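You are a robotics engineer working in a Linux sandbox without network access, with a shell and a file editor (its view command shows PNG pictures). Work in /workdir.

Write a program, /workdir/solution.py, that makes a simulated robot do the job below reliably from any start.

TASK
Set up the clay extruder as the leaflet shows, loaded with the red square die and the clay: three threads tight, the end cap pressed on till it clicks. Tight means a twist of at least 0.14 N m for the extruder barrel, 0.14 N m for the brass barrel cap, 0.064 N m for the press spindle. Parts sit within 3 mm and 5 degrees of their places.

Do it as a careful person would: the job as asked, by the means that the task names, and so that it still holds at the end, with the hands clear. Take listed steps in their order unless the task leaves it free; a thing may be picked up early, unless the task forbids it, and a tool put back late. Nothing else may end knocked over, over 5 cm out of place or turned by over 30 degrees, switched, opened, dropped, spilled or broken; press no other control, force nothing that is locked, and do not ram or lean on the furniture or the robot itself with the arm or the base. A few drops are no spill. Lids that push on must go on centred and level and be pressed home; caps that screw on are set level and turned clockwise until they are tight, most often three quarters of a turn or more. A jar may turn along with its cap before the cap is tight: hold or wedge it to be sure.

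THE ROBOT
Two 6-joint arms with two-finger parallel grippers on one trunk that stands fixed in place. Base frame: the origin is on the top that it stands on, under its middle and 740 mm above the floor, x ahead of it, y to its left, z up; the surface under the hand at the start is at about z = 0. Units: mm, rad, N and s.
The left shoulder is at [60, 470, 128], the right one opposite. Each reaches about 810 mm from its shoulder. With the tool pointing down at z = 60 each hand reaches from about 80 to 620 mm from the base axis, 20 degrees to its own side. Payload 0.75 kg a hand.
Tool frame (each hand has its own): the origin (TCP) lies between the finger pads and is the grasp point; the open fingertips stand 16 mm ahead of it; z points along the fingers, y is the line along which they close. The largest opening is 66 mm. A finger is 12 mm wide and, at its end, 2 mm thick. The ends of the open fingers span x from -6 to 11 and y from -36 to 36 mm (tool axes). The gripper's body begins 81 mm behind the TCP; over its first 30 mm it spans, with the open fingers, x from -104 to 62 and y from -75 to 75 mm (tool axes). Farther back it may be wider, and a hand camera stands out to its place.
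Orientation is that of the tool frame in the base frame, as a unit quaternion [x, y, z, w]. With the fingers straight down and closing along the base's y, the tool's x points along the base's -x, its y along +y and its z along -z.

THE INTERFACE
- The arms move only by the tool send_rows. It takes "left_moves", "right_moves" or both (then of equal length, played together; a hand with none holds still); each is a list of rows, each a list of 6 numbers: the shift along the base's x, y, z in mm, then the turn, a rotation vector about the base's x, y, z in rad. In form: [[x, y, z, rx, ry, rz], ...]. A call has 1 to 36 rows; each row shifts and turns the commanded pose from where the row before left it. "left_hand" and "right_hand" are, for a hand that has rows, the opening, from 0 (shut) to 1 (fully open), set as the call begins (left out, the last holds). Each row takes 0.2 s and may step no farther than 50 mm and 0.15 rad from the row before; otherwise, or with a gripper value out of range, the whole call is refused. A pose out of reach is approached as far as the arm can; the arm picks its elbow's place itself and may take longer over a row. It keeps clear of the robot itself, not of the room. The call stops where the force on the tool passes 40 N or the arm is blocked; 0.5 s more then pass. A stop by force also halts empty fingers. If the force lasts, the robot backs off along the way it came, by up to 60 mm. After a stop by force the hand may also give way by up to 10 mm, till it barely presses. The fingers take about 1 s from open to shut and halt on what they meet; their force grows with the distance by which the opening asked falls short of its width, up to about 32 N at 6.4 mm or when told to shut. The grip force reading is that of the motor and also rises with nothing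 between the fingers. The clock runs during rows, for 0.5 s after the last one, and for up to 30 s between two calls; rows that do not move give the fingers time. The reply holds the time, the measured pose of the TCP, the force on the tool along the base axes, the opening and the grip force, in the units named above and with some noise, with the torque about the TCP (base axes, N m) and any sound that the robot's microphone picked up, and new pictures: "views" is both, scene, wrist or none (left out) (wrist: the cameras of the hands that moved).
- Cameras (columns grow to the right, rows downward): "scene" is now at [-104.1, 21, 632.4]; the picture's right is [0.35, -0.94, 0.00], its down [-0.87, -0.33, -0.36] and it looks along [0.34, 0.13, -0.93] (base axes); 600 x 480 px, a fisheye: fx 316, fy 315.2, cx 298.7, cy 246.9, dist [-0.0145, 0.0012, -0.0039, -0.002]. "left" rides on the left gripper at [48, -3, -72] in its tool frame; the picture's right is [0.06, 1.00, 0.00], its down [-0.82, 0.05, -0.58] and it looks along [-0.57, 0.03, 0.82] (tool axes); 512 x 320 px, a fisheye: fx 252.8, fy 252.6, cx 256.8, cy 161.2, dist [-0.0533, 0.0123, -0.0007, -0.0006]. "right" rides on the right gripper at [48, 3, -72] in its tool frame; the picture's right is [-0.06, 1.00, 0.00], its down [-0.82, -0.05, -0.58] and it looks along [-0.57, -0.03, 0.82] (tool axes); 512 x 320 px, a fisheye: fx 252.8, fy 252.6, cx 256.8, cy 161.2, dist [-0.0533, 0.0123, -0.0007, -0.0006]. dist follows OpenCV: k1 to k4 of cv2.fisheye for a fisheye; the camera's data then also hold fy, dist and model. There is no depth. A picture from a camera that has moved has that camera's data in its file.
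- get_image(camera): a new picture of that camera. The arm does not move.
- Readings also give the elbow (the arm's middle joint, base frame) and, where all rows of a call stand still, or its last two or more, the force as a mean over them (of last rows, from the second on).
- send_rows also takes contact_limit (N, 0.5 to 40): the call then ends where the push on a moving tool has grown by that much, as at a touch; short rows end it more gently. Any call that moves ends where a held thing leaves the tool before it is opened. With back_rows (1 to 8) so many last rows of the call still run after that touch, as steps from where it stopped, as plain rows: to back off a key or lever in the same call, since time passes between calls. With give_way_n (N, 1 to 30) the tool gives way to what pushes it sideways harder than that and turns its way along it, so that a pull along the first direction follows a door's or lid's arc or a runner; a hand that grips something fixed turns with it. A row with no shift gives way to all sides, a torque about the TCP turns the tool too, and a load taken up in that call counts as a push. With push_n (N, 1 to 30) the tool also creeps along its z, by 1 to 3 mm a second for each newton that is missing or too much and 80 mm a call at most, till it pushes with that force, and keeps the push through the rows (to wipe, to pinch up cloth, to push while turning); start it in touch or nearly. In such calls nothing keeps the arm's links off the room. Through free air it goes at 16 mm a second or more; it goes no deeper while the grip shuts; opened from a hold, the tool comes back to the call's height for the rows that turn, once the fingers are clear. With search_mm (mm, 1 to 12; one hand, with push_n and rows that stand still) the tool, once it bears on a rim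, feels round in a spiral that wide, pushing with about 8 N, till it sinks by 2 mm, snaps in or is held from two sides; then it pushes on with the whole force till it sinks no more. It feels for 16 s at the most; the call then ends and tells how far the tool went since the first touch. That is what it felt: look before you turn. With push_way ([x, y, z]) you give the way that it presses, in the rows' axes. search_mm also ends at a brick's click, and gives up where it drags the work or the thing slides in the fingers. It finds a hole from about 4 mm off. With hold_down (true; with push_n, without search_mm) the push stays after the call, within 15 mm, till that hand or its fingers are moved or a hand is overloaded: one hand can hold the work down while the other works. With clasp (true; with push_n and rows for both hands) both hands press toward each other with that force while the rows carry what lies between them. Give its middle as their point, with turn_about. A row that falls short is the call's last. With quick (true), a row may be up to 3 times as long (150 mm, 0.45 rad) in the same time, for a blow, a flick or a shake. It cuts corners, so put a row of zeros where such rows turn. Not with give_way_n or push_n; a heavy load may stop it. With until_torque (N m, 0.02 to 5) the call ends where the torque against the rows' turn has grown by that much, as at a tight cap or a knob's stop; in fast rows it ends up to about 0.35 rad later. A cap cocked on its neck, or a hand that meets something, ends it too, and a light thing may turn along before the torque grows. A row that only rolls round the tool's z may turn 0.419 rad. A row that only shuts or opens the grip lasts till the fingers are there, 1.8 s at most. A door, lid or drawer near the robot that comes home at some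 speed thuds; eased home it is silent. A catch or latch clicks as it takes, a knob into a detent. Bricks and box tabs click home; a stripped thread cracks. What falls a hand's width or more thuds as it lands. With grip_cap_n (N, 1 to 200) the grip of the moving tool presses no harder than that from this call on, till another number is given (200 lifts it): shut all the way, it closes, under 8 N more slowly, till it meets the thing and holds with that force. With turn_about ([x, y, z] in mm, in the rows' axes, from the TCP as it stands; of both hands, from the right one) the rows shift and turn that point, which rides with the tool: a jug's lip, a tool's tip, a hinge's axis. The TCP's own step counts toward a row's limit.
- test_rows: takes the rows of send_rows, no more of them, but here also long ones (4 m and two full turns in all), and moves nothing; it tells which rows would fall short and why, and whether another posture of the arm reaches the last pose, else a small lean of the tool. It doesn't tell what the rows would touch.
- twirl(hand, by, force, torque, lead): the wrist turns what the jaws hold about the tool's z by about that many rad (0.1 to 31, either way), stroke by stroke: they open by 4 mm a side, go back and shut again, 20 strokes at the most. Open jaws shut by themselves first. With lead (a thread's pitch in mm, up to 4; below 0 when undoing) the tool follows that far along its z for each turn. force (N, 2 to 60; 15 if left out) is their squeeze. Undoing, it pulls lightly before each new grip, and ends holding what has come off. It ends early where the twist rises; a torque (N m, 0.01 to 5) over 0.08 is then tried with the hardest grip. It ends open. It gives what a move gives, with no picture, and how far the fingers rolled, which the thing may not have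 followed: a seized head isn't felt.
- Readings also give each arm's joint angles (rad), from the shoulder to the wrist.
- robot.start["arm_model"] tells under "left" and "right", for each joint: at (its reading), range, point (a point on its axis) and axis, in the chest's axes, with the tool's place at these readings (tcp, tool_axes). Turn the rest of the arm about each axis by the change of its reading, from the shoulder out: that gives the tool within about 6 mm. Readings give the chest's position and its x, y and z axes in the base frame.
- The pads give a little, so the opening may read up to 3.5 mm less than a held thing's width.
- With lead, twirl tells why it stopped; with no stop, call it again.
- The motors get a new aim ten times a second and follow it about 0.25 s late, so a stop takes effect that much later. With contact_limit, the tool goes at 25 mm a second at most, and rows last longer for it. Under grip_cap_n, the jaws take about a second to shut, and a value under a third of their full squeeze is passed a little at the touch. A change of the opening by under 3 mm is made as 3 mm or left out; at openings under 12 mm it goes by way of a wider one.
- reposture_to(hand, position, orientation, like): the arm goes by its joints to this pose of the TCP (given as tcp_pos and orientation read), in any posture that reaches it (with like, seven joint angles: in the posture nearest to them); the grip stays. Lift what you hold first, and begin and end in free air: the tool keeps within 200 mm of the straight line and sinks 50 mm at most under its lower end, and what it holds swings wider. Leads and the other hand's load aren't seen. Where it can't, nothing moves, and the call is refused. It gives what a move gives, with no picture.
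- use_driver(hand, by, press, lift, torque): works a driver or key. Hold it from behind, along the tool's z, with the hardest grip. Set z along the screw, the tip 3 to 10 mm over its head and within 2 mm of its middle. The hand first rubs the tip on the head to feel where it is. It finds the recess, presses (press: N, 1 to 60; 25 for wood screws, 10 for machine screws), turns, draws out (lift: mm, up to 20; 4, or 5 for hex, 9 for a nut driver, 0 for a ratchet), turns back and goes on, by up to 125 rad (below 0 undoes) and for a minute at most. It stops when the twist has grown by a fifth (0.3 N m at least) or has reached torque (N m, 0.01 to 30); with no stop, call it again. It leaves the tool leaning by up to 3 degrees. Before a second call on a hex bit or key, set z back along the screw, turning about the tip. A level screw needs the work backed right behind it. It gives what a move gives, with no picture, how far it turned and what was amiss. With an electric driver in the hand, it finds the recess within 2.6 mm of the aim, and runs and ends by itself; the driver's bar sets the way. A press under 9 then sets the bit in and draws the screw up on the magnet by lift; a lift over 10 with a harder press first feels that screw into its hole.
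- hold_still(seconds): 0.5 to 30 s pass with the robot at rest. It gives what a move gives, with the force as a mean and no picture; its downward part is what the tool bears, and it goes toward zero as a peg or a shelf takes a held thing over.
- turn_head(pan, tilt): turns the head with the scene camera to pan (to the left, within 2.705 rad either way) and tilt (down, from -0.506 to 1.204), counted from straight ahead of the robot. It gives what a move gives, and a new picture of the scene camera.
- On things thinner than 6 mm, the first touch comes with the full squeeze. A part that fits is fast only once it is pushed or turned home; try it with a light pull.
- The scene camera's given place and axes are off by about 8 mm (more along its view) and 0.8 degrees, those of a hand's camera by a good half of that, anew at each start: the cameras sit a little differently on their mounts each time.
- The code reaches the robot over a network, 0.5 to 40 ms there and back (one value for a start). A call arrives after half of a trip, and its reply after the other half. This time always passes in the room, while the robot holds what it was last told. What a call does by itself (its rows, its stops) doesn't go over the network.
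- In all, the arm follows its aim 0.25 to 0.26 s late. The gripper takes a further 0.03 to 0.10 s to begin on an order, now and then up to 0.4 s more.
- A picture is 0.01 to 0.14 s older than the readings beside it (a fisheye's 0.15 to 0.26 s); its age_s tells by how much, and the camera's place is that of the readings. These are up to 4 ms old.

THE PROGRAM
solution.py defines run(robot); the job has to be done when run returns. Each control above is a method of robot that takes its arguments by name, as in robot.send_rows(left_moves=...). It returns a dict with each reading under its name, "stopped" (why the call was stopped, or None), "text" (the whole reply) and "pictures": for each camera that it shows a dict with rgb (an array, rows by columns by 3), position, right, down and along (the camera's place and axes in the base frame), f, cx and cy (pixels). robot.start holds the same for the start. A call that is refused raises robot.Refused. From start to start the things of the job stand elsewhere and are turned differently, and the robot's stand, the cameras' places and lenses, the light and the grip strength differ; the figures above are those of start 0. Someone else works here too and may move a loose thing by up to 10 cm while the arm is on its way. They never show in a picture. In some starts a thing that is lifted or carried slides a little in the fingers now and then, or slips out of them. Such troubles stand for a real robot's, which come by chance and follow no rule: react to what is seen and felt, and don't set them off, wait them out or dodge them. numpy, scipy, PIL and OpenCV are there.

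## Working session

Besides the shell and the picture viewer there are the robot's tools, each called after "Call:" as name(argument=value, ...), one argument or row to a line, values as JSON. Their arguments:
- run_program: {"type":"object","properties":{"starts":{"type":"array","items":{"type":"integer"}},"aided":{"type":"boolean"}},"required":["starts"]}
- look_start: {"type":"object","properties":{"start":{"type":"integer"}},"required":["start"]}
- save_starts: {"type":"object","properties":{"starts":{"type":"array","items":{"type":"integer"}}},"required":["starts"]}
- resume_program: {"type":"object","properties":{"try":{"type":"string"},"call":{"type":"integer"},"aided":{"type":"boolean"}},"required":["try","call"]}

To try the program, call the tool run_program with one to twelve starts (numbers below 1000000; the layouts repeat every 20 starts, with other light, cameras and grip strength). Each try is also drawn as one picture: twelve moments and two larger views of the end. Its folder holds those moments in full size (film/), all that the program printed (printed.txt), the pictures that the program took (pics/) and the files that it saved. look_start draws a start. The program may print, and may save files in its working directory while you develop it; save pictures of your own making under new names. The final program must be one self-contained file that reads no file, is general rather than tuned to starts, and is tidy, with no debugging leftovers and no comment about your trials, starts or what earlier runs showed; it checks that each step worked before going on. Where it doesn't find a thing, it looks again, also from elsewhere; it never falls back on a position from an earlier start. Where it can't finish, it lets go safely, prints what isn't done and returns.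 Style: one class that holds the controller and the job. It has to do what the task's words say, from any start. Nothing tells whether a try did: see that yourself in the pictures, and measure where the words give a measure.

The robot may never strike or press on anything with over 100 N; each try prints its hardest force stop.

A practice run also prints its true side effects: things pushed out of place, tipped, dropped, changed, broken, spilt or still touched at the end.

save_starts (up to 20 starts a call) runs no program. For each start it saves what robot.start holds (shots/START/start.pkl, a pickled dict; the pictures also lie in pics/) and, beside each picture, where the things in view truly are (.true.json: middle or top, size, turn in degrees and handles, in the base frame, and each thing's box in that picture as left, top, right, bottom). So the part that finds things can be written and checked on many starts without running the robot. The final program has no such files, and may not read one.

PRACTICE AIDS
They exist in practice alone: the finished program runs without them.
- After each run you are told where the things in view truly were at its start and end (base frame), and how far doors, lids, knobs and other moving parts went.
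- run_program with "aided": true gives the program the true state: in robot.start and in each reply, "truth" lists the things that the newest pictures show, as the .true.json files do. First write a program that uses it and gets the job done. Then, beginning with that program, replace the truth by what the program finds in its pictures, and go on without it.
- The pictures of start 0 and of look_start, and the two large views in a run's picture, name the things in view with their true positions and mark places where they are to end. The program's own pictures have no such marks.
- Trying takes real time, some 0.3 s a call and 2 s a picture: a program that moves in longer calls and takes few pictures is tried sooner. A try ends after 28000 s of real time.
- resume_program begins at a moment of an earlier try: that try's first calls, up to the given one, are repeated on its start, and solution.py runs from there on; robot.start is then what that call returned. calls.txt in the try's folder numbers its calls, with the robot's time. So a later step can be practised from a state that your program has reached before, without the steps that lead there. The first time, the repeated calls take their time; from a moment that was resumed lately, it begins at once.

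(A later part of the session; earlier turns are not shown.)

```bash
cd /workdir/work; cat src/70_handling.py src/80_fitting.py
```

```text
    # -------- choosing grasps

    def pick_costs(self, arm, name, tools, opening):
        """What it costs to come down to each tool pose and to lift the part from there."""
        joints = np.array([self.postures(arm, raised(tools, share * (headroom(name) + 15))) for share in (0, 0.5, 1)])
        costs = awkwardness(joints).max(0)
        for posture in arm.shunned:
            costs += 12 * np.exp(-(norm(joints[0] - posture, axis=1) / 0.25) ** 2)
        fine = np.isfinite(costs)
        if fine.any():
            obstacles = self.obstacles(arm, (name,))
            gaps = np.min([self.clearance(arm, some[fine], opening, obstacles) for some in joints], 0)
            costs[fine] += np.where(gaps > 1, 0.04 * np.maximum(12 - gaps, 0) ** 2, np.inf)
        return costs

    def seat_yaws(self, name):
        """The turns that a part may have on the extruder."""
        if name == 'wheel' and 'spindle' in self.fitted:
            return yaw_of(self.fitted['spindle']) + TURN / 12 + np.arange(6) * TURN / 6
        return np.linspace(0, TURN, {'tray': 2, 'die': 4}.get(name, 72), endpoint=False)

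    def nearest_yaw(self, name, yaw):
        return yaw + min(wrap(self.seat_yaws(name) - yaw), key=abs)

    def seat_costs(self, arm, name, grasp, yaws):
        """What it costs to fit a part that is held so, for each turn of the part."""
        joints = np.array([self.postures(arm, self.stand @ where(name, yaws) @ grasp) for where in (resting, entering)])
        costs = awkwardness(joints).max(0)
        fine = np.isfinite(costs)
        if fine.any():
            obstacles = self.obstacles(arm, (name,) if name == 'tray' else (name, 'stand'))
            gaps = np.min([self.clearance(arm, some[fine], STEPS[name].width + 10, obstacles) for some in joints], 0)
            costs[fine] += np.where(gaps > 2, 0.02 * np.maximum(12 - gaps, 0) ** 2, np.inf)
        return costs

    def fitting_costs(self, arm, name, tilt, azimuths):
        """What it costs to fit a part that is gripped from each azimuth; a thread needs room to turn."""
        costs = self.seat_costs(arm, name, grasp_of(STEPS[name], 0, tilt), np.linspace(0, TURN, 72, endpoint=False))
        turned = np.round((azimuths[:, None] + self.seat_yaws(name)) / TURN * 72).astype(int) % 72
        return costs[turned].min(1) + (25 / max(np.isfinite(costs).sum() - 8, 0.01) if STEPS[name].pitch else 0)

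    def plan(self, name, arms, where, to_fit=True):
        """The best way to pick a part that stands so and, if asked, to fit it with the same grasp."""
        step, best = STEPS[name], Record(cost=100.0, arm=None)
        azimuths = np.linspace(0, TURN, step.ways or 24, endpoint=False)
        for arm in arms:
            for tilt in TILTS:
                grasps = grasp_of(step, azimuths, tilt)
                common = 2.5 * tilt + 0.05 * abs(self.postures(arm, where @ grasps) - self.posture(arm))[:, 5]
                common += self.fitting_costs(arm, name, tilt, azimuths) if to_fit else 0
                for spare, extra in ((18, 0), (9, 0.6)):
                    opening = min(step.width + spare, FULL_OPENING)
                    costs = self.pick_costs(arm, name, where @ grasps, opening) + common + extra
                    if costs.min() < best.cost:
                        best = Record(cost=costs.min(), arm=arm, grasp=grasps[costs.argmin()], opening=opening)
        return best

    def choose(self, name, arms, to_fit):
        """The best plan that the robot's own body allows."""
        for _ in range(10):
            plan = self.plan(name, arms, self.places[name], to_fit)
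            if plan.arm is None:
                break
            arm, tool = plan.arm, self.places[name] @ plan.grasp
            above, plan.posture = self.postures(arm, np.array([raised(tool, headroom(name) + 15), raised(tool, -2)]))
            if not self.falls_short(arm, [*self.leg(arm, self.posture(arm), above, 80), plan.posture]):
                return plan
            arm.shunned.append(plan.posture)
        raise RuntimeError(f'the {name} cannot be gripped where it stands')

    # -------- picking and carrying

    def hover(self, arm, tool, highest, lowest):
        """Goes over a tool pose, as high between two heights as the arm reaches."""
        stops = self.postures(arm, np.array([raised(tool, height) for height in np.linspace(highest, lowest, 6)]))
        fine = within_range(stops)
        self.travel(arm, stops[fine.argmax() if fine.any() else -1])

    def examine(self, arm, name, doubt):
        """Measures by the hand's camera where a part stands."""
        view, mounted = self.hand_view(arm), self.mounted(name)
        subject = 'block' if name == 'spindle' and self.spindle_in_block else name
        self.sight_stand(view)
        if not self.measure(view, subject, on_extruder(name) if mounted else on_table(subject, doubt)):
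            self.refuted.append((subject, self.places.pop(subject)))
            self.places.pop(name, None)
            raise RuntimeError(f'the {name} is not where it was')
        if not mounted:
            self.put(subject, grounded(self.places[subject]))

    def close_on(self, arm, name):
        self.set_fingers(arm, 0, grip_cap_n=STEPS[name].force)
        if not -5 < self.opening(arm) - STEPS[name].width < 3:
            raise RuntimeError(f'the fingers did not close on the {name}')

    def take(self, name, to_fit):
        """Grips a part, choosing the grasp anew as the part is measured ever better. Gives the arm."""
        plan, over = self.choose(name, self.arms, to_fit), headroom(name)
        arm = plan.arm
        self.park(self.other(arm))
        for height, doubt in ((over + 55, 8), (over, 3)):
            self.set_fingers(arm, FULL_OPENING if height > over else plan.opening)
            self.hover(arm, self.places[name] @ plan.grasp, height, over)
            self.examine(arm, name, doubt)
            plan = self.choose(name, [arm], to_fit)
        tool = self.places[name] @ plan.grasp
        arm.shunned.append(plan.posture)
        self.set_fingers(arm, plan.opening)
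        if norm(row_between(tool, self.tool(arm))[3:]) > 0.15:
            self.hover(arm, tool, over, over)
        self.settle(arm, raised(tool, over), tolerance=1.2)
        self.glide(arm, self.line(arm, raised(tool, 1.5), 6))
        self.settle(arm, tool, tolerance=1.2)
        self.close_on(arm, name)
        arm.shunned.pop()
        arm.held, arm.grip = name, inv(self.tool(arm)) @ self.places.pop(name)
        self.spindle_in_block &= name != 'spindle'
        return arm

    def pick(self, name, to_fit):
        arm = self.take(name, to_fit)
        self.rise(arm, 45 if name == 'spindle' else 25, 6)
        return arm

    def check_grip(self, arm):
        """Measures how the part lies in the fingers. Gives the picture, with the part masked."""
        view, thing = self.hand_view(arm), KINDS[arm.held]
        middle = pose(PINCH)

        def place(state):
            return inv(arm.mount) @ middle @ twist(state) @ inv(middle) @ arm.grip

        same, slid = (fit(view, thing.solids, place, np.zeros(6), np.diag(doubt) ** 2, reaches) for doubt, reaches in (
            ([0.5, 0.3, 0.5, 0.008, 0.02, 0.01], (3, 2, 2)), ([2.5, 0.7, 3, 0.02, 0.1, 0.04], (6, 4, 3, 2, 2))))
        result = slid if slid.found > same.found + 0.05 else same
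        if result.found < 0.4:
            raise RuntimeError(f'the {arm.held} is not seen in the fingers')
        arm.grip = arm.mount @ place(result.state)
        view.mask |= grown(silhouette(view, place(result.state), thing.solids), 3)
        return view

    def carry(self, arm, goal):
        """Carries the held part to a pose in the stand's axes, correcting by the hand's camera on the way down."""
        goal = self.stand @ goal
        self.hover(arm, goal @ inv(arm.grip), 30, 0)
        self.sight_stand(self.check_grip(arm))
        self.glide(arm, self.line(arm, raised(goal, 1.5) @ inv(arm.grip), 6))
        for _ in range(2):
            self.sight_stand(self.check_grip(arm))
            self.settle(arm, goal @ inv(arm.grip), arm.grip[:3, 3], 1.5)

    def bring(self, arm):
        """Carries the held part to where its fitting begins. Gives the turn that it has there."""
        name = arm.held
        self.check_grip(arm)
        yaws = self.seat_yaws(name)
        costs = self.seat_costs(arm, name, inv(arm.grip), yaws)
        if STEPS[name].pitch:
            strokes = self.strokes(arm, name, resting(name) @ inv(arm.grip), yaws)
            costs += 2 * abs(strokes - 0.75 * strokes.max())
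        if not np.isfinite(costs.min()):
            raise RuntimeError(f'the {name} cannot be fitted as it is held')
        self.carry(arm, entering(name, yaws[costs.argmin()]))
        return yaws[costs.argmin()]

    def let_go(self, arm, where):
        """Opens the fingers on a part that has been set at a pose in the stand's axes, and lifts the hand off it."""
        name = arm.held
        self.relax(arm)
        self.set_fingers(arm, STEPS[name].width + 14)
        arm.held, self.places[name] = None, self.stand @ where
        self.rise(arm, headroom(name) + 25)

    def free_spot(self, arm):
        """Where to set the held part aside: well clear of everything and handy for a hand that can fit it."""
        name, yaws = arm.held, np.linspace(0, TURN, 24, endpoint=False)
        spots = lattice(np.arange(120, 460, 20), span(400, 20), [0])
        others = self.obstacles(arm) + [([tube(85, 0, 250)] + TRAY_LANE * ('tray' not in self.fitted), self.stand)]
        room = np.min([distance(solids, apply(inv(where), spots + 4 * UP)) for solids, where in others], 0)
        crowding = 0.002 * np.maximum(55 + breadth(name) - room, 0) ** 2 + 100 * (room < 12 + breadth(name))
        order, best, least = crowding + abs(spots[:, 1]) / 150, None, 100
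        for _ in range(16):
            index = order.argmin()
            order[norm(spots - spots[index], axis=1) < 45] = np.inf
            options = pose(spots[index], about(2, yaws))
            costs = self.pick_costs(arm, name, options @ inv(arm.grip), STEPS[name].width + 14) + crowding[index]
            if costs.min() < least:
                cost = costs.min() + min(self.plan(name, self.arms, options[costs.argmin()]).cost, 20)
                best, least = (options[costs.argmin()], cost) if cost < least else (best, least)
        if best is None:
            raise RuntimeError(f'there is no free place for the {name}')
        return best

    def set_aside(self, arm):
        """Sets the held part on a free spot of the table, or the spindle back into its block."""
        if arm.held == 'spindle':
            yaws = np.linspace(0, TURN, 24, endpoint=False)
            options = self.places['block'] @ pose(SPINDLE_IN_BLOCK * UP, about(2, yaws))
            goal, touch = options[self.pick_costs(arm, 'spindle', options @ inv(arm.grip), 36).argmin()], BLOCK.high
        else:
            goal, touch = self.free_spot(arm), 0
        goal = inv(self.stand) @ goal
        self.carry(arm, raised(goal, touch - goal[2, 3] + 12))
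        if not self.lower(arm, goal, touch):
            raise RuntimeError(f'the {arm.held} does not go down')
        self.spindle_in_block |= arm.held == 'spindle'
        self.let_go(arm, goal)

    # -------- fitting

    def held_at(self, arm):
        """The held part's pose in the stand's axes."""
        return inv(self.stand) @ self.tool(arm) @ arm.grip

    def holding_at(self, arm, places, yaws):
        """The postures that give the held part these places and turns in the stand's axes."""
        return self.postures(arm, self.stand @ pose(places, about(2, yaws)) @ inv(arm.grip))

    def lower(self, arm, goal, touch):
        """Sets the held part down at a pose in the stand's axes. Tells whether it got there.

        The soft arm is told to go a little deeper, which presses gently. A part that bears on a rim, which it
        can from the height touch on, is rubbed round in growing circles till it slips in.
        """
        middle, rest, yaw, deeper = goal[:3, 3] * (1, 1, 0), goal[2, 3], yaw_of(goal), 6.0
        over = self.stand @ raised(goal, touch + 2.5 - rest) @ inv(arm.grip)
        self.glide(arm, self.line(arm, over, 2))
        self.settle(arm, over, arm.grip[:3, 3])
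        places = np.outer(np.arange(self.held_at(arm)[2, 3], rest - deeper, -1.5), UP)
        for radius in (2, 3.5, 5, 0):
            self.follow(arm, self.holding_at(arm, middle + places, yaw))
            height = self.held_at(arm)[2, 3] - deeper
            if height + deeper < rest + 1.4:
                return True
            places = np.vstack([np.c_[ngon(12, radius), np.full(12, height)],
                                np.outer(np.arange(height, rest - deeper, -2.5), UP)])
        return False

    def slide(self, arm, yaw):
        """Slides the held tray into the stand's tunnel as far as the back wall. Tells whether it got there."""
        start, seat = self.held_at(arm)[0, 3], resting('tray')[:3, 3]
        if start < seat[0] - 30:
            front = (inv(self.held_at(arm)) @ pose(self.held_at(arm)[:3, 3] + (65, 0, 0)))[:3, 3]
            mouth = self.stand @ standing(seat[0] - 64, 0, seat[2] + 4, yaw) @ inv(arm.grip)
            self.glide(arm, self.line(arm, mouth, 4))
            self.settle(arm, mouth, apply(arm.grip, front))
            start = self.held_at(arm)[0, 3]
        for end in (max(start, seat[0] - 46), seat[0] + 2.5):
            places = np.linspace((start, 0, seat[2] + 4), (end, 0, seat[2] + 3), 2 + int((end - start) / 3))
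            self.follow(arm, self.holding_at(arm, places, yaw))
            start = self.held_at(arm)[0, 3]
            if start < end - 7:
                return False
        self.follow(arm, self.holding_at(arm, np.linspace(places[-1], seat + (2, 0, -3), 4), yaw))
        return True

    def strokes(self, arm, name, tool, yaws):
        """How far clockwise a hand can follow a part from each turn; tool is its pose at the turn 0."""
        turns = np.linspace(TURN, 0, 72, endpoint=False)
        joints = self.postures(arm, self.stand @ pose(turn=about(2, turns)) @ tool)
        fine = within_range(joints, 0.1)
        fine[fine] = self.clearance(arm, joints[fine], STEPS[name].width + 14, self.obstacles(arm, ('stand',))) > 10
        firsts = np.round(-np.asarray(yaws) / TURN * 72).astype(int)
        return np.maximum(np.cumprod(fine[(firsts[:, None] + np.arange(72)) % 72], 1).sum(1) - 1, 0) * TURN / 72

    def regrip(self, arm, height):
        """Opens the fingers, swings back round the part and grips it anew. Gives its turn and the next stroke."""
        name, step = arm.held, STEPS[arm.held]
        self.relax(arm)
        self.set_fingers(arm, step.width + 14)
        yaws, holds = self.seat_yaws(name), [grasp_of(step, 0, tilt) for tilt in TILTS]
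        strokes = np.array([self.strokes(arm, name, raised(hold, height), yaws) for hold in holds])
        best = np.argmax(strokes.max(1) - 1.7 * np.array(TILTS))
        yaw, stroke, arm.grip = yaws[strokes[best].argmax()], strokes[best].max(), inv(holds[best])
        back = self.holding_at(arm, height * UP, yaw - np.linspace(stroke, 0, 2 + int(stroke / 0.17)))
        back = back[abs(back - self.posture(arm)).sum(1).argmin():]
        self.glide(arm, np.vstack([self.line(arm, self.tool(arm, back[0]), 6), back]))
        self.settle(arm, self.tool(arm, back[-1]), tolerance=1.2)
        self.close_on(arm, name)
        return yaw, stroke

    def screw(self, arm, yaw):
        """Turns the held part clockwise, stroke by stroke, until it is tight.

        Where the thread's end is due or a twist has been felt, it goes in small steps, till the twist has
        grown well beyond what is needed.
        """
        name, step, small = arm.held, STEPS[arm.held], 0.08
        length = (step.rest - step.seat) / step.pitch * TURN
        stroke = self.strokes(arm, name, resting(name) @ inv(arm.grip), [yaw])[0]
        turned, wary_till, felt = 0.0, 0.0, [FREE_TWIST] * 3

        def height(angle):
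            return step.rest - step.pitch * np.minimum(angle, length) / TURN

        while turned < length + 1.5 * TURN:
            if stroke < small / 2:
                yaw, stroke = self.regrip(arm, height(turned))
            wary = turned < wary_till or turned > length - 1.2
            reach = min(stroke, small if wary else min(length - turned - 1.1, 1.5))
            turns = np.linspace(0, reach, 2 + int(reach / 0.085))[1:]
            path = self.holding_at(arm, np.outer(height(turned + turns) - 4 * (turned < 1), UP), yaw - turns)
            if self.follow(arm, path, **({} if wary else {'until_torque': 0.2})):
                turned += max(wrap(yaw - yaw_of(self.held_at(arm))), small)
                stroke, wary_till = 0.0, turned + 0.6
                continue
            yaw, stroke, turned = yaw - reach, stroke - reach, turned + reach
            felt.append(self.reply[arm.name + '_wrist_torque'][2])
            excess = np.array(felt[-5:]) - np.percentile(felt, 40) - step.twist_needed
            self.trace(arm, name, turned, felt, excess)
            if wary and (excess[-1] > 0.17 or (excess > 0.06).sum() >= 3):
                return
        raise RuntimeError(f'the {name} does not get tight')

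    def press(self, arm):
        """Presses the held end cap down, harder and harder, till its click is heard."""
        posture = self.posture(arm)
        for force in (10, 14, 18, 23, 28):
            self.follow(arm, [posture], ease=4, push=force)
            if arm.held in self.fastened:
                return
        raise RuntimeError('the end cap does not click')

    def inspect(self, arm, name):
        """Looks at how a part sits on the extruder, from elsewhere too if need be, and notes it as fitted if it is."""
        def views():
            yield self.hand_view(arm)
            yield from self.look_round(arm, self.places[name][:3, 3] + KINDS[name].height * UP, (150, 200, 250), 3)

        for view in views():
            self.sight_stand(view)
            if self.measure(view, name, on_extruder(name)):
                break
        else:
            del self.places[name]
            raise RuntimeError(f'the {name} is not seen on the extruder')
        seen = inv(self.stand) @ self.places[name]
        yaw = self.nearest_yaw(name, yaw_of(seen))
        seat = standing(*resting(name)[:2, 3], STEPS[name].seat, yaw)
        off = untwist(inv(seat) @ seen)
        self.trace2(arm, name, off)
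        if abs(off[:3]).max() < 1.8 and norm(off[3:]) < 0.055 and (name in self.fastened or name not in FASTENED):
            self.fitted[name] = seen if name == 'tray' else seat @ standing(yaw=off[5])
            del self.places[name]

    def install(self, arm, yaw):
        """Fits the held part, which is at its entry or already on the extruder, lets go and looks at it."""
        name, step = arm.held, STEPS[arm.held]
        if not (self.slide(arm, yaw) if name == 'tray' else self.lower(arm, resting(name, yaw), step.touch)):
            raise RuntimeError(f'the {name} does not go in')
        if step.pitch:
            self.screw(arm, yaw)
            self.fastened.add(name)
        if name == 'end cap':
            self.press(arm)
        self.let_go(arm, standing(*resting(name)[:2, 3], step.seat, yaw_of(self.held_at(arm))))
        self.inspect(arm, name)
```

```bash
cd /workdir/work; cat src/90_job.py dev.py build.sh lg mont.py
```

```text
    # -------- the job

    def free_hand(self, arm, keep):
        """After a setback: leaves a part that is in, opens an empty hand, and sets a held part aside unless it is kept."""
        name = arm.held
        self.relax(arm)
        if name is not None:
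            at, seat = self.held_at(arm), resting(name)
            if norm((at - seat)[:2, 3]) < 6 and at[2, 3] < seat[2, 3] + 2:
                return self.let_go(arm, standing(*seat[:2, 3], at[2, 3], yaw_of(at)))
            if self.opening(arm) > STEPS[name].width - 6:
                self.withdraw(arm)
                return None if keep else self.set_aside(arm)
        arm.held = None
        self.set_fingers(arm, self.opening(arm) + 10)

    def withdraw(self, arm):
        """Takes a held part back out of the extruder."""
        at, entry = self.held_at(arm), entering(arm.held)
        if norm(at[:2, 3]) < 100 and at[2, 3] < entry[2, 3] + 5 * (arm.held == 'tray'):
            self.glide(arm, self.line(arm, self.stand @ pose((entry - at)[:3, 3]) @ at @ inv(arm.grip), 4))

    def take_stock(self, keep):
        """Frees the hands and finds out how everything stands."""
        for arm in self.arms:
            self.free_hand(arm, keep)
        if any(arm.held for arm in self.arms):
            return
        for arm in self.arms:
            self.park(arm)
        self.survey()
        for arm in self.arms:
            if not arm.calibrated:
                self.calibrate(arm)
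        self.search()
        for name in [name for name in STEPS if self.mounted(name)]:
            self.inspect(self.nearest_arm(), name)

    def nearest_arm(self):
        return min(self.arms, key=lambda arm: norm(arm.shoulder - self.stand[:3, 3]))

    def in_the_way(self, name):
        """A part that has to be set aside first: one in the tray's lane, or this one if no hand can fit it from there."""
        if name == 'tray':
            for other in STEPS:
                if other in self.places and other not in ('tray', 'spindle'):
                    if distance(TRAY_LANE, apply(inv(self.stand), self.places[other][:3, 3] + UP)) < breadth(other):
                        return other
        limit = 100 if name == 'spindle' or name in self.moved else 5
        return name if self.plan(name, self.arms, self.places[name]).cost >= limit else None

    def advance(self, name):
        """Does what comes next for a part."""
        arm = next((arm for arm in self.arms if arm.held == name), None)
        if arm is not None:
            self.install(arm, self.bring(arm))
        elif name not in self.places:
            self.places[name] = self.stand @ resting(name, self.seat_yaws(name)[0])
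            self.inspect(self.nearest_arm(), name)
        elif self.mounted(name):
            arm = self.take(name, False)
            self.install(arm, self.nearest_yaw(name, yaw_of(self.held_at(arm))))
        else:
            other = self.in_the_way(name)
            arm = self.pick(other or name, not other)
            if other:
                self.set_aside(arm)
                self.moved.add(other)
            else:
                self.install(arm, self.bring(arm))

    def fit_part(self, name):
        """Tells whether the part got fitted. After each setback stock is taken anew."""
        for attempt in range(14):
            try:
                if not self.informed:
                    self.take_stock(keep=attempt % 3 != 2 and name in [arm.held for arm in self.arms])
                    self.informed = True
                if name not in self.fitted:
                    self.advance(name)
            except (RuntimeError, self.robot.Refused) as setback:
                self.setback(setback)
                self.informed = False
            if name in self.fitted:
                return True
        return False

    def setback(self, setback):
        print(f'Setback: {setback}.')

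    def run(self):
        done = all(self.fit_part(name) for name in STEPS)
        for arm in self.arms:
            for action in (lambda: self.free_hand(arm, keep=False), lambda: self.park(arm)):
                try:
                    action()
                except (RuntimeError, self.robot.Refused) as setback:
                    self.setback(setback)
        print('The extruder is set up.' if done else
              'Not done: ' + ', '.join(name for name in STEPS if name not in self.fitted) + '.')


def run(robot):
    ExtruderJob(robot).run()
import sys,os,pickle,time,traceback,json
sys.path.insert(0,'/workdir/work')
import numpy as np, cv2
import job
from job import *
np.set_printoptions(precision=1,suppress=True,linewidth=220)
TN={'tray':'catch tray','block':'spindle block','cap':'brass barrel cap','wheel':'hand wheel','barrel':'extruder barrel','clay':'terracotta clay roll','die':'square die','spindle':'press spindle'}
LOG=open('log.txt','a')
def log(*a):
    print(f'[{P.n}]',*a,file=LOG,flush=True)
class P:
    n=0
class Proxy:
    def __init__(s,r): s.r=r; s.start=r.start; s.Refused=r.Refused; s.truth={}; s.pic=None
    def __getattr__(s,k):
        f=getattr(s.r,k)
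        def g(**kw):
            rep=f(**kw); P.n+=1
            for t in rep.get('truth') or []: s.truth[t['name']]=t
            for c in (rep.get('pictures') or {}).values(): s.pic=c
            if rep.get('stopped'): log('STOP',k,rep['stopped'])
            for line in rep['text'].split('\n'):
                if 'sound' in line.lower() or 'hear' in line.lower(): log('SOUND',line,rep.get('heard'))
            return rep
        return g
def overlay(view,items,name,scale=2):
    im=cv2.resize((255*(view.rgb[:,:,::-1]/255.)**.75).astype(np.uint8),None,fx=scale,fy=scale,interpolation=cv2.INTER_CUBIC)
    for frame,solids in items:
        try: px=edges_of(view,frame,solids,1.2)[1]
        except Exception: continue
        for u,v in (px+.5)*scale:
            if 0<=u<im.shape[1] and 0<=v<im.shape[0]: im[int(v),int(u)]=(255,0,255)
    cv2.imwrite(name,im,[cv2.IMWRITE_JPEG_QUALITY,92,cv2.IMWRITE_JPEG_SAMPLING_FACTOR,cv2.IMWRITE_JPEG_SAMPLING_FACTOR_444])
_mv=job.make_view
def mv(p):
    v=_mv(p); v.rgb=p['rgb']; v.n=P.n; v.k=0; return v
job.make_view=mv
_fit=job.fit
SAVE=[True]; DUMP=[True]
def fit2(view,solids,place,mean,cov,reaches,blockers=()):
    r=_fit(view,solids,place,mean,cov,reaches,blockers)
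    if view.rgb.shape[1]==512:
        view.k+=1; who=sys._getframe(1).f_code.co_name
        if who=='register': who=sys._getframe(2).f_code.co_name
        d=untwist(inv(place(mean))@place(r.state))
        log(f' fit {view.n}_{view.k} {who} found {r.found:.2f} seen {r.seen:.0f} odd {r.odd:.1f} moved',d[:3],np.degrees(d[3:]))
        if DUMP[0]:
            nm=[k for k,t in KINDS.items() if t.solids is solids]; nm=nm[0] if nm else who
            cam=view.camera(view.eye.state) if hasattr(view,'eye') else None
            pickle.dump(dict(name=nm,who=who,rgb=view.rgb,mask=np.packbits(view.mask),focal=view.focal,middle=view.middle,bend=view.bend,frame=place(r.state),prior=place(mean),found=r.found,cam=cam,blockers=blockers,solids=solids),open(f'f{view.n:04d}_{view.k}.pkl','wb'))
        if SAVE[0]: overlay(view,[(place(r.state),solids)],f'o{view.n:04d}_{view.k}.jpg')
    return r
job.fit=fit2
class Dev(ExtruderJob):
    def tr(s,name):
        t=s.robot.truth.get(TN.get(name,name)); return t and (t['centre'],t['yaw'],t['tilt'],t['foot_top_z'])
    def ft(s,arm):
        r=s.reply; n=arm.name
        return f"F{np.array(r.get(n+'_mean force',r[n+'_ft_force']))} T{np.round(r[n+'_wrist_torque'],2).tolist()} open {r[n+'_opening']} grip {r[n+'_finger_force']}"
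    def follow(s,arm,path,*a,**k):
        q0=s.posture(arm); out=super().follow(arm,path,*a,**k)
        if len(path):
            q=s.posture(arm); e=s.tool(arm)[:3,3]-s.tool(arm,path[-1])[:3,3]
            f=sys._getframe(1); f=f.f_back if f.f_code.co_name=='glide' else f
            log('  go',arm.name[0],f.f_code.co_name,len(path),'at',s.tool(arm)[:3,3],'err',e,'dq',(1000*(q-path[-1])).round().astype(int))
        return out
    def mark(s,label):
        d={k:v for k,v in s.__dict__.items() if k not in('robot','reply')}
        pickle.dump((P.n,d),open(f'ck_{label}.pkl','wb')); log('CHECKPOINT',label)
    def restore(s,folder,label):
        P.n,d=pickle.load(open(f'/workdir/runs/{folder}/ck_{label}.pkl','rb')); s.__dict__.update(d)
    def foot(s,arm): return s.held_at(arm)[:3,3]
    def trace(s,arm,name,turned,felt,excess):
        log('  tw',name,round(turned/TURN,3),felt[-1],round(excess[-1],2),s.foot(arm),s.opening(arm))
    def trace2(s,arm,name,off):
        log('INSPECT',name,off[:3],np.degrees(off[3:]),'truth',s.tr(name),'stand',s.stand[:2,3])
    def setback(s,e):
        log('SETBACK',e,'<',' '.join(f.name for f in traceback.extract_tb(e.__traceback__)[1:]))
    def advance(s,name):
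        s.mark(f'{P.n}'); log('ADVANCE',name,'t',s.reply['t']); super().advance(name)
    def take(s,name,to_fit):
        arm=super().take(name,to_fit); T=s.tool(arm)
        log('TOOK',name,arm.name,'fit' if to_fit else 'aside','at',(T@arm.grip)[:3,3],'tilt %.2f'%np.arccos(-T[2,2]),s.ft(arm),s.tr(name)); return arm
    def check_grip(s,arm):
        g=arm.grip; v=super().check_grip(arm); d=untwist(inv(g)@arm.grip)
        if norm(d[:3])>1.5 or norm(d[3:])>.04: log('SLID',arm.held,d[:3],np.degrees(d[3:]),s.tr(arm.held))
        return v
    def lower(s,arm,goal,touch):
        n=P.n; ok=super().lower(arm,goal,touch); log('LOWER',arm.held,ok,P.n-n,s.foot(arm),s.ft(arm)); return ok
    def screw(s,arm,yaw):
        super().screw(arm,yaw); log('TIGHT',arm.held,s.ft(arm))
    def survey(s):
        super().survey(); log('SURVEY missing',s.missing())
    def txt(s): return ' | '.join(l for l in s.reply['text'].split('\n') if not any(l.startswith(k) for k in ('left_','right_','t:','chest','head','truth')))[:500]
def guard(f):
    try: f()
    except Exception:
        log(traceback.format_exc()); print('EXC',traceback.format_exc()[-400:])
#!/bin/bash
cat /workdir/work/src/*.py > /workdir/work/job.py
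#!/bin/bash
# lg [grep -v pattern] : newest log
d=$(ls -dt /workdir/runs/*/ | head -1); echo $d; grep -vE "${1:-xxxx}" $d/log.txt | cut -c1-${2:-220}
import sys,cv2,numpy as np
# mont.py folder cols crop(x0,y0,x1,y1) names...
d=sys.argv[1]; cols=int(sys.argv[2]); x0,y0,x1,y1=map(int,sys.argv[3].split(','))
ims=[]
for n in sys.argv[4:]:
    if '.' not in n: a,b=n.split('_'); n=f'o{int(a):04d}_{b}.jpg'
    im=cv2.imread(f'/workdir/runs/{d}/{n}')
    if im.shape[1]<700: im=cv2.resize(im,None,fx=2,fy=2,interpolation=cv2.INTER_CUBIC)
    im=im[y0:y1,x0:x1].copy(); cv2.putText(im,n,(4,16),0,.55,(0,255,255),1); ims.append(im)
while len(ims)%cols: ims.append(0*ims[0])
cv2.imwrite('/workdir/work/a.png',np.vstack([np.hstack(ims[i:i+cols]) for i in range(0,len(ims),cols)]))
```

```bash
cd /workdir/work; ./build.sh; python -c "import job"
```

```text
(no output)
```

Call:
run_program(
  starts=[100,101,102,103,104,105,106,107,108,109,110,111],
  aided=true,
)

```text
start 100: the program ran to its end; ended at 1469 s after 830 calls; force stops 0; side effects: none; picture: runs/027_start100/film.png
truly, at the start (base frame, mm): catch tray middle [354.0, 218.0, 9.0], turned -155.0 degrees; square die middle [488.0, 328.0, 9.0], turned -71.0 degrees; terracotta clay roll middle [33.0, 147.0, 25.0], turned 127.0 degrees; piston middle [124.0, 51.0, 16.0], turned -53.0 degrees; hand wheel middle [221.0, -119.0, 7.0], turned -129.0 degrees; extruder barrel middle [344.0, 399.0, 44.0], turned 6.0 degrees; brass barrel cap middle [275.0, 95.0, 18.0], turned 75.0 degrees; press spindle middle [322.0, -168.0, 51.0], turned -82.0 degrees; end cap middle [205.0, -241.0, 8.0], turned 87.0 degrees; round die middle [250.0, 180.0, 9.0], turned -90.0 degrees; spindle block middle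 [322.0, -168.0, 16.0], turned -82.0 degrees; triangle die middle [250.0, 320.0, 9.0], turned -90.0 degrees; leaflet middle [610.0, 28.0, 133.0], turned -93.0 degrees
truly, at the end (base frame, mm): catch tray middle [319.0, -20.0, 17.0], turned -90.0 degrees; terracotta clay roll middle [350.0, -19.0, 103.0], turned 88.0 degrees; hand wheel middle [350.0, -20.0, 235.0], turned -108.0 degrees; extruder barrel middle [350.0, -20.0, 104.0], turned -9.0 degrees; brass barrel cap middle [350.0, -20.0, 157.0], turned 110.0 degrees; press spindle middle [350.0, -20.0, 207.0], turned -51.0 degrees; end cap middle [350.0, -20.0, 250.0], turned 69.0 degrees; triangle die middle [250.0, 320.0, 9.0], turned -90.0 degrees; spindle block middle [322.0, -169.0, 16.0], turned -83.0 degrees; round die middle [250.0, 180.0, 9.0], turned -90.0 degrees
The extruder is set up.

start 101: the program ran to its end; ended at 1294 s after 796 calls; force stops 0; side effects: none; picture: runs/027_start101/film.png
truly, at the start (base frame, mm): catch tray middle [144.0, 117.0, 9.0], turned 73.0 degrees; square die middle [208.0, -134.0, 9.0], turned -69.0 degrees; terracotta clay roll middle [415.0, 202.0, 25.0], turned -61.0 degrees; piston middle [442.0, 137.0, 16.0], turned 45.0 degrees; hand wheel middle [484.0, -289.0, 7.0], turned 161.0 degrees; extruder barrel middle [341.0, 272.0, 44.0], turned 76.0 degrees; brass barrel cap middle [147.0, -333.0, 18.0], turned 125.0 degrees; press spindle middle [445.0, -102.0, 51.0], turned -84.0 degrees; end cap middle [126.0, -131.0, 8.0], turned -121.0 degrees; round die middle [250.0, 180.0, 9.0], turned -90.0 degrees; spindle block middle [445.0, -102.0, 16.0], turned -84.0 degrees; leaflet middle [626.0, 91.0, 133.0], turned -91.0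 degrees; triangle die middle [250.0, 320.0, 9.0], turned -90.0 degrees
truly, at the end (base frame, mm): catch tray middle [320.0, -19.0, 17.0], turned 90.0 degrees; piston middle [350.0, -19.0, 144.0], turned 31.0 degrees; hand wheel middle [350.0, -20.0, 235.0], turned -165.0 degrees; extruder barrel middle [350.0, -20.0, 104.0], turned 76.0 degrees; brass barrel cap middle [350.0, -20.0, 157.0], turned 175.0 degrees; press spindle middle [350.0, -20.0, 207.0], turned -46.0 degrees; end cap middle [350.0, -20.0, 250.0], turned -126.0 degrees; triangle die middle [250.0, 320.0, 9.0], turned -90.0 degrees; round die middle [250.0, 180.0, 9.0], turned -90.0 degrees; spindle block middle [445.0, -102.0, 16.0], turned -84.0 degrees
The extruder is set up.

start 102: the program ran to its end; ended at 656 s after 465 calls; force stops 0; side effects: none; picture: runs/027_start102/film.png
truly, at the start (base frame, mm): catch tray middle [206.0, -172.0, 9.0], turned -8.0 degrees; square die middle [271.0, 28.0, 9.0], turned 152.0 degrees; terracotta clay roll middle [454.0, 225.0, 25.0], turned 162.0 degrees; piston middle [68.0, -163.0, 16.0], turned -148.0 degrees; hand wheel middle [336.0, -472.0, 7.0], turned 95.0 degrees; extruder barrel middle [322.0, 112.0, 44.0], turned -39.0 degrees; brass barrel cap middle [343.0, -271.0, 18.0], turned 112.0 degrees; press spindle middle [308.0, -177.0, 51.0], turned -67.0 degrees; end cap middle [482.0, -386.0, 8.0], turned -137.0 degrees; spindle block middle [308.0, -177.0, 16.0], turned -67.0 degrees; triangle die middle [250.0, 270.0, 9.0], turned -90.0 degrees; celadon glaze jar middle [710.0, 430.0, 43.0], turned -110.0 degrees; round die middle [250.0, 130.0, 9.0], turned -90.0 degrees
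truly, at the end (base frame, mm): catch tray middle [320.0, -71.0, 17.0], turned -90.0 degrees; square die middle [349.0, -71.0, 69.0], turned -179.0 degrees; terracotta clay roll middle [454.0, 225.0, 25.0], turned 162.0 degrees; piston middle [68.0, -163.0, 16.0], turned -148.0 degrees; hand wheel middle [336.0, -472.0, 7.0], turned 95.0 degrees; extruder barrel middle [322.0, 112.0, 44.0], turned -39.0 degrees; brass barrel cap middle [343.0, -271.0, 18.0], turned 112.0 degrees; press spindle middle [308.0, -177.0, 51.0], turned -67.0 degrees; end cap middle [482.0, -386.0, 8.0], turned -137.0 degrees; triangle die middle [250.0, 270.0, 9.0], turned -90.0 degrees; spindle block middle [308.0, -177.0, 16.0], turned -67.0 degrees; round die middle [250.0, 130.0, 9.0], turned -90.0 degrees
Not done: die, barrel, clay, piston, cap, spindle, wheel, end cap.

start 103: the program ran to its end; ended at 983 s after 591 calls; force stops 0; side effects: none; picture: runs/027_start103/film.png
truly, at the start (base frame, mm): catch tray middle [188.0, 175.0, 9.0], turned 18.0 degrees; square die middle [391.0, 212.0, 9.0], turned -61.0 degrees; terracotta clay roll middle [454.0, 61.0, 25.0], turned 78.0 degrees; piston middle [169.0, -58.0, 16.0], turned 50.0 degrees; hand wheel middle [490.0, -275.0, 7.0], turned -99.0 degrees; extruder barrel middle [454.0, 408.0, 44.0], turned 38.0 degrees; brass barrel cap middle [141.0, -322.0, 18.0], turned -40.0 degrees; press spindle middle [400.0, -35.0, 51.0], turned -120.0 degrees; end cap middle [436.0, -165.0, 8.0], turned -2.0 degrees; spindle block middle [400.0, -35.0, 16.0], turned -120.0 degrees; leaflet middle [639.0, 129.0, 133.0], turned -88.0 degrees; round die middle [250.0, 280.0, 9.0], turned -90.0 degrees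; triangle die middle [250.0, 420.0, 9.0], turned -90.0 degrees
truly, at the end (base frame, mm): catch tray middle [319.0, 80.0, 17.0], turned 90.0 degrees; terracotta clay roll middle [454.0, 61.0, 25.0], turned 78.0 degrees; piston middle [169.0, -58.0, 16.0], turned 50.0 degrees; hand wheel middle [490.0, -275.0, 7.0], turned -99.0 degrees; extruder barrel middle [350.0, 80.0, 104.0], turned 79.0 degrees; brass barrel cap middle [141.0, -322.0, 18.0], turned -40.0 degrees; press spindle middle [400.0, -35.0, 51.0], turned -120.0 degrees; end cap middle [436.0, -165.0, 8.0], turned -2.0 degrees; triangle die middle [250.0, 420.0, 9.0], turned -90.0 degrees; round die middle [250.0, 280.0, 9.0], turned -90.0 degrees; spindle block middle [400.0, -35.0, 16.0], turned -120.0 degrees
Not done: barrel, clay, piston, cap, spindle, wheel, end cap.

start 104: the program ran to its end; ended at 337 s after 226 calls; force stops 0; side effects: none; picture: runs/027_start104/film.png
truly, at the start (base frame, mm): catch tray middle [285.0, 173.0, 9.0], turned 17.0 degrees; square die middle [377.0, 193.0, 9.0], turned -54.0 degrees; terracotta clay roll middle [459.0, 300.0, 25.0], turned 59.0 degrees; piston middle [407.0, 96.0, 16.0], turned 14.0 degrees; hand wheel middle [350.0, -329.0, 7.0], turned -8.0 degrees; extruder barrel middle [43.0, 106.0, 44.0], turned 166.0 degrees; brass barrel cap middle [134.0, -65.0, 18.0], turned 89.0 degrees; press spindle middle [250.0, -147.0, 51.0], turned -109.0 degrees; end cap middle [114.0, -291.0, 8.0], turned 61.0 degrees; spindle block middle [250.0, -147.0, 16.0], turned -109.0 degrees; round die middle [200.0, 180.0, 9.0], turned -90.0 degrees; leaflet middle [608.0, 5.0, 133.0], turned -88.0 degrees; triangle die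 middle [200.0, 320.0, 9.0], turned -90.0 degrees
truly, at the end (base frame, mm): catch tray middle [285.0, 173.0, 9.0], turned 17.0 degrees; square die middle [377.0, 193.0, 9.0], turned -54.0 degrees; terracotta clay roll middle [459.0, 300.0, 25.0], turned 59.0 degrees; piston middle [407.0, 96.0, 16.0], turned 14.0 degrees; hand wheel middle [350.0, -329.0, 7.0], turned -8.0 degrees; extruder barrel middle [43.0, 106.0, 44.0], turned 166.0 degrees; brass barrel cap middle [215.0, -301.0, 18.0], turned 59.0 degrees; press spindle middle [250.0, -147.0, 51.0], turned -109.0 degrees; end cap middle [114.0, -291.0, 8.0], turned 61.0 degrees; triangle die middle [200.0, 320.0, 9.0], turned -90.0 degrees; round die middle [200.0, 180.0, 9.0], turned -90.0 degrees; spindle block middle [250.0, -147.0, 16.0], turned -109.0 degrees; celadon glaze jar middle [660.0, 480.0, 43.0], turned -110.0 degrees
Not done: tray, die, barrel, clay, piston, cap, spindle, wheel, end cap.

start 105: the program ran to its end; ended at 1768 s after 1113 calls; force stops 0; side effects: none; picture: runs/027_start105/film.png
truly, at the start (base frame, mm): catch tray middle [397.0, 242.0, 9.0], turned -27.0 degrees; square die middle [171.0, -46.0, 9.0], turned 99.0 degrees; terracotta clay roll middle [341.0, 54.0, 25.0], turned 77.0 degrees; piston middle [233.0, -316.0, 16.0], turned 40.0 degrees; hand wheel middle [274.0, -409.0, 7.0], turned -162.0 degrees; extruder barrel middle [442.0, -84.0, 44.0], turned 119.0 degrees; brass barrel cap middle [156.0, -170.0, 18.0], turned -123.0 degrees; press spindle middle [337.0, -193.0, 51.0], turned -64.0 degrees; end cap middle [456.0, 47.0, 8.0], turned -168.0 degrees; spindle block middle [337.0, -193.0, 16.0], turned -64.0 degrees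; round die middle [250.0, 130.0, 9.0], turned -90.0 degrees; triangle die middle [250.0, 270.0, 9.0], turned -90.0 degrees; leaflet middle [626.0, 39.0, 133.0], turned -99.0 degrees
truly, at the end (base frame, mm): catch tray middle [319.0, -71.0, 17.0], turned 91.0 degrees; hand wheel middle [350.0, -70.0, 235.0], turned -133.0 degrees; extruder barrel middle [350.0, -70.0, 104.0], turned -150.0 degrees; brass barrel cap middle [350.0, -70.0, 157.0], turned -78.0 degrees; press spindle middle [350.0, -70.0, 207.0], turned -15.0 degrees; end cap middle [368.0, 72.0, 8.0], turned 167.0 degrees; triangle die middle [250.0, 270.0, 9.0], turned -90.0 degrees; spindle block middle [337.0, -193.0, 16.0], turned -64.0 degrees; round die middle [250.0, 130.0, 9.0], turned -90.0 degrees
Not done: end cap.

start 106: the program ran to its end; ended at 1604 s after 901 calls; force stops 0; side effects: none; picture: runs/027_start106/film.png
truly, at the start (base frame, mm): catch tray middle [339.0, 213.0, 9.0], turned 167.0 degrees; square die middle [193.0, 384.0, 9.0], turned 63.0 degrees; terracotta clay roll middle [237.0, 296.0, 25.0], turned -158.0 degrees; piston middle [95.0, -214.0, 16.0], turned -163.0 degrees; hand wheel middle [199.0, -371.0, 7.0], turned 172.0 degrees; extruder barrel middle [400.0, 18.0, 44.0], turned -86.0 degrees; brass barrel cap middle [235.0, 105.0, 18.0], turned -162.0 degrees; press spindle middle [237.0, -160.0, 51.0], turned -93.0 degrees; end cap middle [230.0, -242.0, 8.0], turned -150.0 degrees; spindle block middle [237.0, -160.0, 16.0], turned -93.0 degrees; leaflet middle [554.0, 16.0, 133.0], turned -92.0 degrees; round die middle [150.0, 180.0, 9.0], turned -90.0 degrees; triangle die middle [150.0, 320.0, 9.0], turned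 -90.0 degrees
truly, at the end (base frame, mm): catch tray middle [219.0, -20.0, 17.0], turned -90.0 degrees; terracotta clay roll middle [250.0, -19.0, 103.0], turned 176.0 degrees; piston middle [250.0, -20.0, 144.0], turned 171.0 degrees; hand wheel middle [250.0, -20.0, 235.0], turned -176.0 degrees; extruder barrel middle [250.0, -20.0, 104.0], turned -35.0 degrees; brass barrel cap middle [250.0, -20.0, 157.0], turned -97.0 degrees; press spindle middle [250.0, -20.0, 207.0], turned 0.0 degrees; end cap middle [250.0, -20.0, 250.0], turned -131.0 degrees; triangle die middle [150.0, 320.0, 9.0], turned -90.0 degrees; spindle block middle [237.0, -160.0, 16.0], turned -93.0 degrees; round die middle [150.0, 180.0, 9.0], turned -90.0 degrees; celadon glaze jar middle [610.0, 480.0, 43.0], turned -110.0 degrees
The extruder is set up.

start 107: the program ran to its end; ended at 2197 s after 1307 calls; force stops 0; side effects: none; picture: runs/027_start107/film.png
truly, at the start (base frame, mm): catch tray middle [174.0, 62.0, 9.0], turned -178.0 degrees; square die middle [403.0, 356.0, 9.0], turned 36.0 degrees; terracotta clay roll middle [397.0, 125.0, 25.0], turned -157.0 degrees; piston middle [186.0, -129.0, 16.0], turned -165.0 degrees; hand wheel middle [456.0, -395.0, 7.0], turned 28.0 degrees; extruder barrel middle [314.0, 100.0, 44.0], turned -104.0 degrees; brass barrel cap middle [59.0, -165.0, 18.0], turned -163.0 degrees; press spindle middle [396.0, -166.0, 51.0], turned -88.0 degrees; end cap middle [288.0, -199.0, 8.0], turned -21.0 degrees; round die middle [250.0, 180.0, 9.0], turned -90.0 degrees; spindle block middle [396.0, -166.0, 16.0], turned -88.0 degrees; leaflet middle [584.0, -104.0, 133.0], turned -86.0 degrees; triangle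 die middle [250.0, 320.0, 9.0], turned -90.0 degrees
truly, at the end (base frame, mm): catch tray middle [319.0, -21.0, 17.0], turned -90.0 degrees; hand wheel middle [456.0, -395.0, 7.0], turned 28.0 degrees; extruder barrel middle [350.0, -20.0, 104.0], turned -75.0 degrees; brass barrel cap middle [350.0, -20.0, 157.0], turned -99.0 degrees; press spindle middle [453.0, -81.0, 10.0], turned 54.0 degrees; end cap middle [288.0, -199.0, 8.0], turned -21.0 degrees; triangle die middle [250.0, 320.0, 9.0], turned -90.0 degrees; round die middle [250.0, 180.0, 9.0], turned -90.0 degrees; spindle block middle [394.0, -168.0, 16.0], turned -88.0 degrees; leaflet middle [585.0, -105.0, 133.0], turned -87.0 degrees
Not done: spindle, wheel, end cap.

start 108: the program ran to its end; ended at 395 s after 385 calls; force stops 0; side effects: none; picture: runs/027_start108/film.png
truly, at the start (base frame, mm): catch tray middle [271.0, 225.0, 9.0], turned -16.0 degrees; square die middle [112.0, 350.0, 9.0], turned -125.0 degrees; terracotta clay roll middle [34.0, 114.0, 25.0], turned -25.0 degrees; piston middle [107.0, 203.0, 16.0], turned -167.0 degrees; hand wheel middle [117.0, -265.0, 7.0], turned 73.0 degrees; extruder barrel middle [308.0, 449.0, 44.0], turned -176.0 degrees; brass barrel cap middle [347.0, -136.0, 18.0], turned 127.0 degrees; press spindle middle [231.0, -104.0, 51.0], turned -90.0 degrees; end cap middle [51.0, -104.0, 8.0], turned -13.0 degrees; leaflet middle [526.0, 94.0, 133.0], turned -86.0 degrees; spindle block middle [231.0, -104.0, 16.0], turned -90.0 degrees; round die middle [150.0, 280.0, 9.0], turned -90.0 degrees; triangle die middle [150.0, 420.0, 9.0], turned -90.0 degrees
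truly, at the end (base frame, mm): catch tray middle [219.0, 80.0, 17.0], turned 89.0 degrees; square die middle [112.0, 350.0, 9.0], turned -125.0 degrees; terracotta clay roll middle [34.0, 114.0, 25.0], turned -25.0 degrees; piston middle [107.0, 203.0, 16.0], turned -167.0 degrees; hand wheel middle [117.0, -265.0, 7.0], turned 73.0 degrees; extruder barrel middle [308.0, 449.0, 44.0], turned -176.0 degrees; brass barrel cap middle [347.0, -136.0, 18.0], turned 127.0 degrees; press spindle middle [231.0, -104.0, 51.0], turned -90.0 degrees; end cap middle [51.0, -104.0, 8.0], turned -13.0 degrees; triangle die middle [150.0, 420.0, 9.0], turned -90.0 degrees; round die middle [150.0, 280.0, 9.0], turned -90.0 degrees; spindle block middle [231.0, -104.0, 16.0], turned -90.0 degrees; celadon glaze jar middle [610.0, 580.0, 43.0], turned -110.0 degrees; leaflet middle [526.0, 94.0, 133.0], turned -86.0 degrees
Not done: die, barrel, clay, piston, cap, spindle, wheel, end cap.

start 109: the program ran to its end; ended at 934 s after 549 calls; force stops 0; side effects: none; picture: runs/027_start109/film.png
truly, at the start (base frame, mm): catch tray middle [359.0, 196.0, 9.0], turned -113.0 degrees; square die middle [255.0, 424.0, 9.0], turned 168.0 degrees; terracotta clay roll middle [114.0, 295.0, 25.0], turned 95.0 degrees; piston middle [136.0, 184.0, 16.0], turned 70.0 degrees; hand wheel middle [335.0, -240.0, 7.0], turned 127.0 degrees; extruder barrel middle [405.0, -74.0, 44.0], turned 157.0 degrees; brass barrel cap middle [112.0, 46.0, 18.0], turned 95.0 degrees; press spindle middle [237.0, -155.0, 51.0], turned -110.0 degrees; end cap middle [232.0, -228.0, 8.0], turned -55.0 degrees; spindle block middle [237.0, -155.0, 16.0], turned -110.0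 degrees; round die middle [200.0, 230.0, 9.0], turned -90.0 degrees; triangle die middle [200.0, 370.0, 9.0], turned -90.0 degrees; leaflet middle [577.0, -66.0, 133.0], turned -93.0 degrees
truly, at the end (base frame, mm): catch tray middle [269.0, 30.0, 17.0], turned -90.0 degrees; square die middle [455.0, 468.0, 18.0], turned -104.0 degrees; terracotta clay roll middle [114.0, 295.0, 25.0], turned 95.0 degrees; piston middle [136.0, 184.0, 16.0], turned 70.0 degrees; hand wheel middle [335.0, -240.0, 7.0], turned 127.0 degrees; extruder barrel middle [405.0, -74.0, 44.0], turned 157.0 degrees; brass barrel cap middle [268.0, -328.0, 18.0], turned 49.0 degrees; press spindle middle [237.0, -155.0, 51.0], turned -110.0 degrees; end cap middle [232.0, -228.0, 8.0], turned -55.0 degrees; triangle die middle [200.0, 370.0, 9.0], turned -90.0 degrees; round die middle [200.0, 230.0, 9.0], turned -90.0 degrees; spindle block middle [237.0, -155.0, 16.0], turned -110.0 degrees; celadon glaze jar middle [660.0, 530.0, 43.0], turned -110.0 degrees
Not done: die, barrel, clay, piston, cap, spindle, wheel, end cap.

start 110: the program ran to its end; ended at 1441 s after 834 calls; force stops 0; side effects: none; picture: runs/027_start110/film.png
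truly, at the start (base frame, mm): catch tray middle [433.0, -44.0, 9.0], turned 164.0 degrees; square die middle [160.0, 245.0, 9.0], turned -97.0 degrees; terracotta clay roll middle [437.0, 242.0, 25.0], turned 41.0 degrees; piston middle [452.0, 115.0, 16.0], turned 172.0 degrees; hand wheel middle [118.0, -123.0, 7.0], turned 128.0 degrees; extruder barrel middle [298.0, 159.0, 44.0], turned -73.0 degrees; brass barrel cap middle [415.0, -299.0, 18.0], turned 70.0 degrees; press spindle middle [290.0, -155.0, 51.0], turned -77.0 degrees; end cap middle [167.0, -21.0, 8.0], turned -100.0 degrees; spindle block middle [290.0, -155.0, 16.0], turned -77.0 degrees; round die middle [250.0, 230.0, 9.0], turned -90.0 degrees; triangle die middle [250.0, 370.0, 9.0], turned -90.0 degrees; leaflet middle [662.0, 25.0, 133.0], turned -89.0 degrees
truly, at the end (base frame, mm): catch tray middle [319.0, 30.0, 17.0], turned 90.0 degrees; terracotta clay roll middle [350.0, 31.0, 103.0], turned 23.0 degrees; piston middle [452.0, 115.0, 16.0], turned 172.0 degrees; hand wheel middle [118.0, -123.0, 7.0], turned 128.0 degrees; extruder barrel middle [350.0, 30.0, 104.0], turned 12.0 degrees; brass barrel cap middle [415.0, -299.0, 18.0], turned 70.0 degrees; press spindle middle [290.0, -155.0, 51.0], turned -77.0 degrees; end cap middle [180.0, -71.0, 8.0], turned -117.0 degrees; triangle die middle [250.0, 370.0, 9.0], turned -90.0 degrees; round die middle [250.0, 230.0, 9.0], turned -90.0 degrees; spindle block middle [290.0, -155.0, 16.0], turned -77.0 degrees
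Not done: clay, piston, cap, spindle, wheel, end cap.

start 111: the program ran to its end; ended at 865 s after 585 calls; force stops 1, the hardest at 40 N; side effects: none; picture: runs/027_start111/film.png
truly, at the start (base frame, mm): catch tray middle [353.0, 241.0, 9.0], turned 28.0 degrees; square die middle [-24.0, 240.0, 9.0], turned 99.0 degrees; terracotta clay roll middle [246.0, 207.0, 25.0], turned 28.0 degrees; piston middle [104.0, -8.0, 16.0], turned -1.0 degrees; hand wheel middle [253.0, -281.0, 7.0], turned 177.0 degrees; extruder barrel middle [363.0, 75.0, 44.0], turned 175.0 degrees; brass barrel cap middle [97.0, -231.0, 18.0], turned -121.0 degrees; press spindle middle [302.0, -98.0, 51.0], turned -102.0 degrees; end cap middle [278.0, -12.0, 8.0], turned 173.0 degrees; spindle block middle [302.0, -98.0, 16.0], turned -102.0 degrees; leaflet middle [530.0, 61.0, 133.0], turned -88.0 degrees; round die middle [150.0, 280.0, 9.0], turned -90.0 degrees; triangle die middle [150.0, 420.0, 9.0], turned -90.0 degrees
truly, at the end (base frame, mm): catch tray middle [220.0, 80.0, 17.0], turned 90.0 degrees; square die middle [250.0, 80.0, 69.0], turned 87.0 degrees; terracotta clay roll middle [246.0, 207.0, 25.0], turned 28.0 degrees; piston middle [104.0, -8.0, 16.0], turned -1.0 degrees; hand wheel middle [253.0, -281.0, 7.0], turned 177.0 degrees; extruder barrel middle [250.0, 80.0, 104.0], turned -84.0 degrees; brass barrel cap middle [97.0, -231.0, 18.0], turned -121.0 degrees; press spindle middle [302.0, -98.0, 51.0], turned -102.0 degrees; end cap middle [278.0, -12.0, 8.0], turned 173.0 degrees; triangle die middle [150.0, 420.0, 9.0], turned -90.0 degrees; round die middle [150.0, 280.0, 9.0], turned -90.0 degrees; spindle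 block middle [302.0, -98.0, 16.0], turned -102.0 degrees; celadon glaze jar middle [610.0, 580.0, 43.0], turned -110.0 degrees
Not done: barrel, clay, piston, cap, spindle, wheel, end cap.
```

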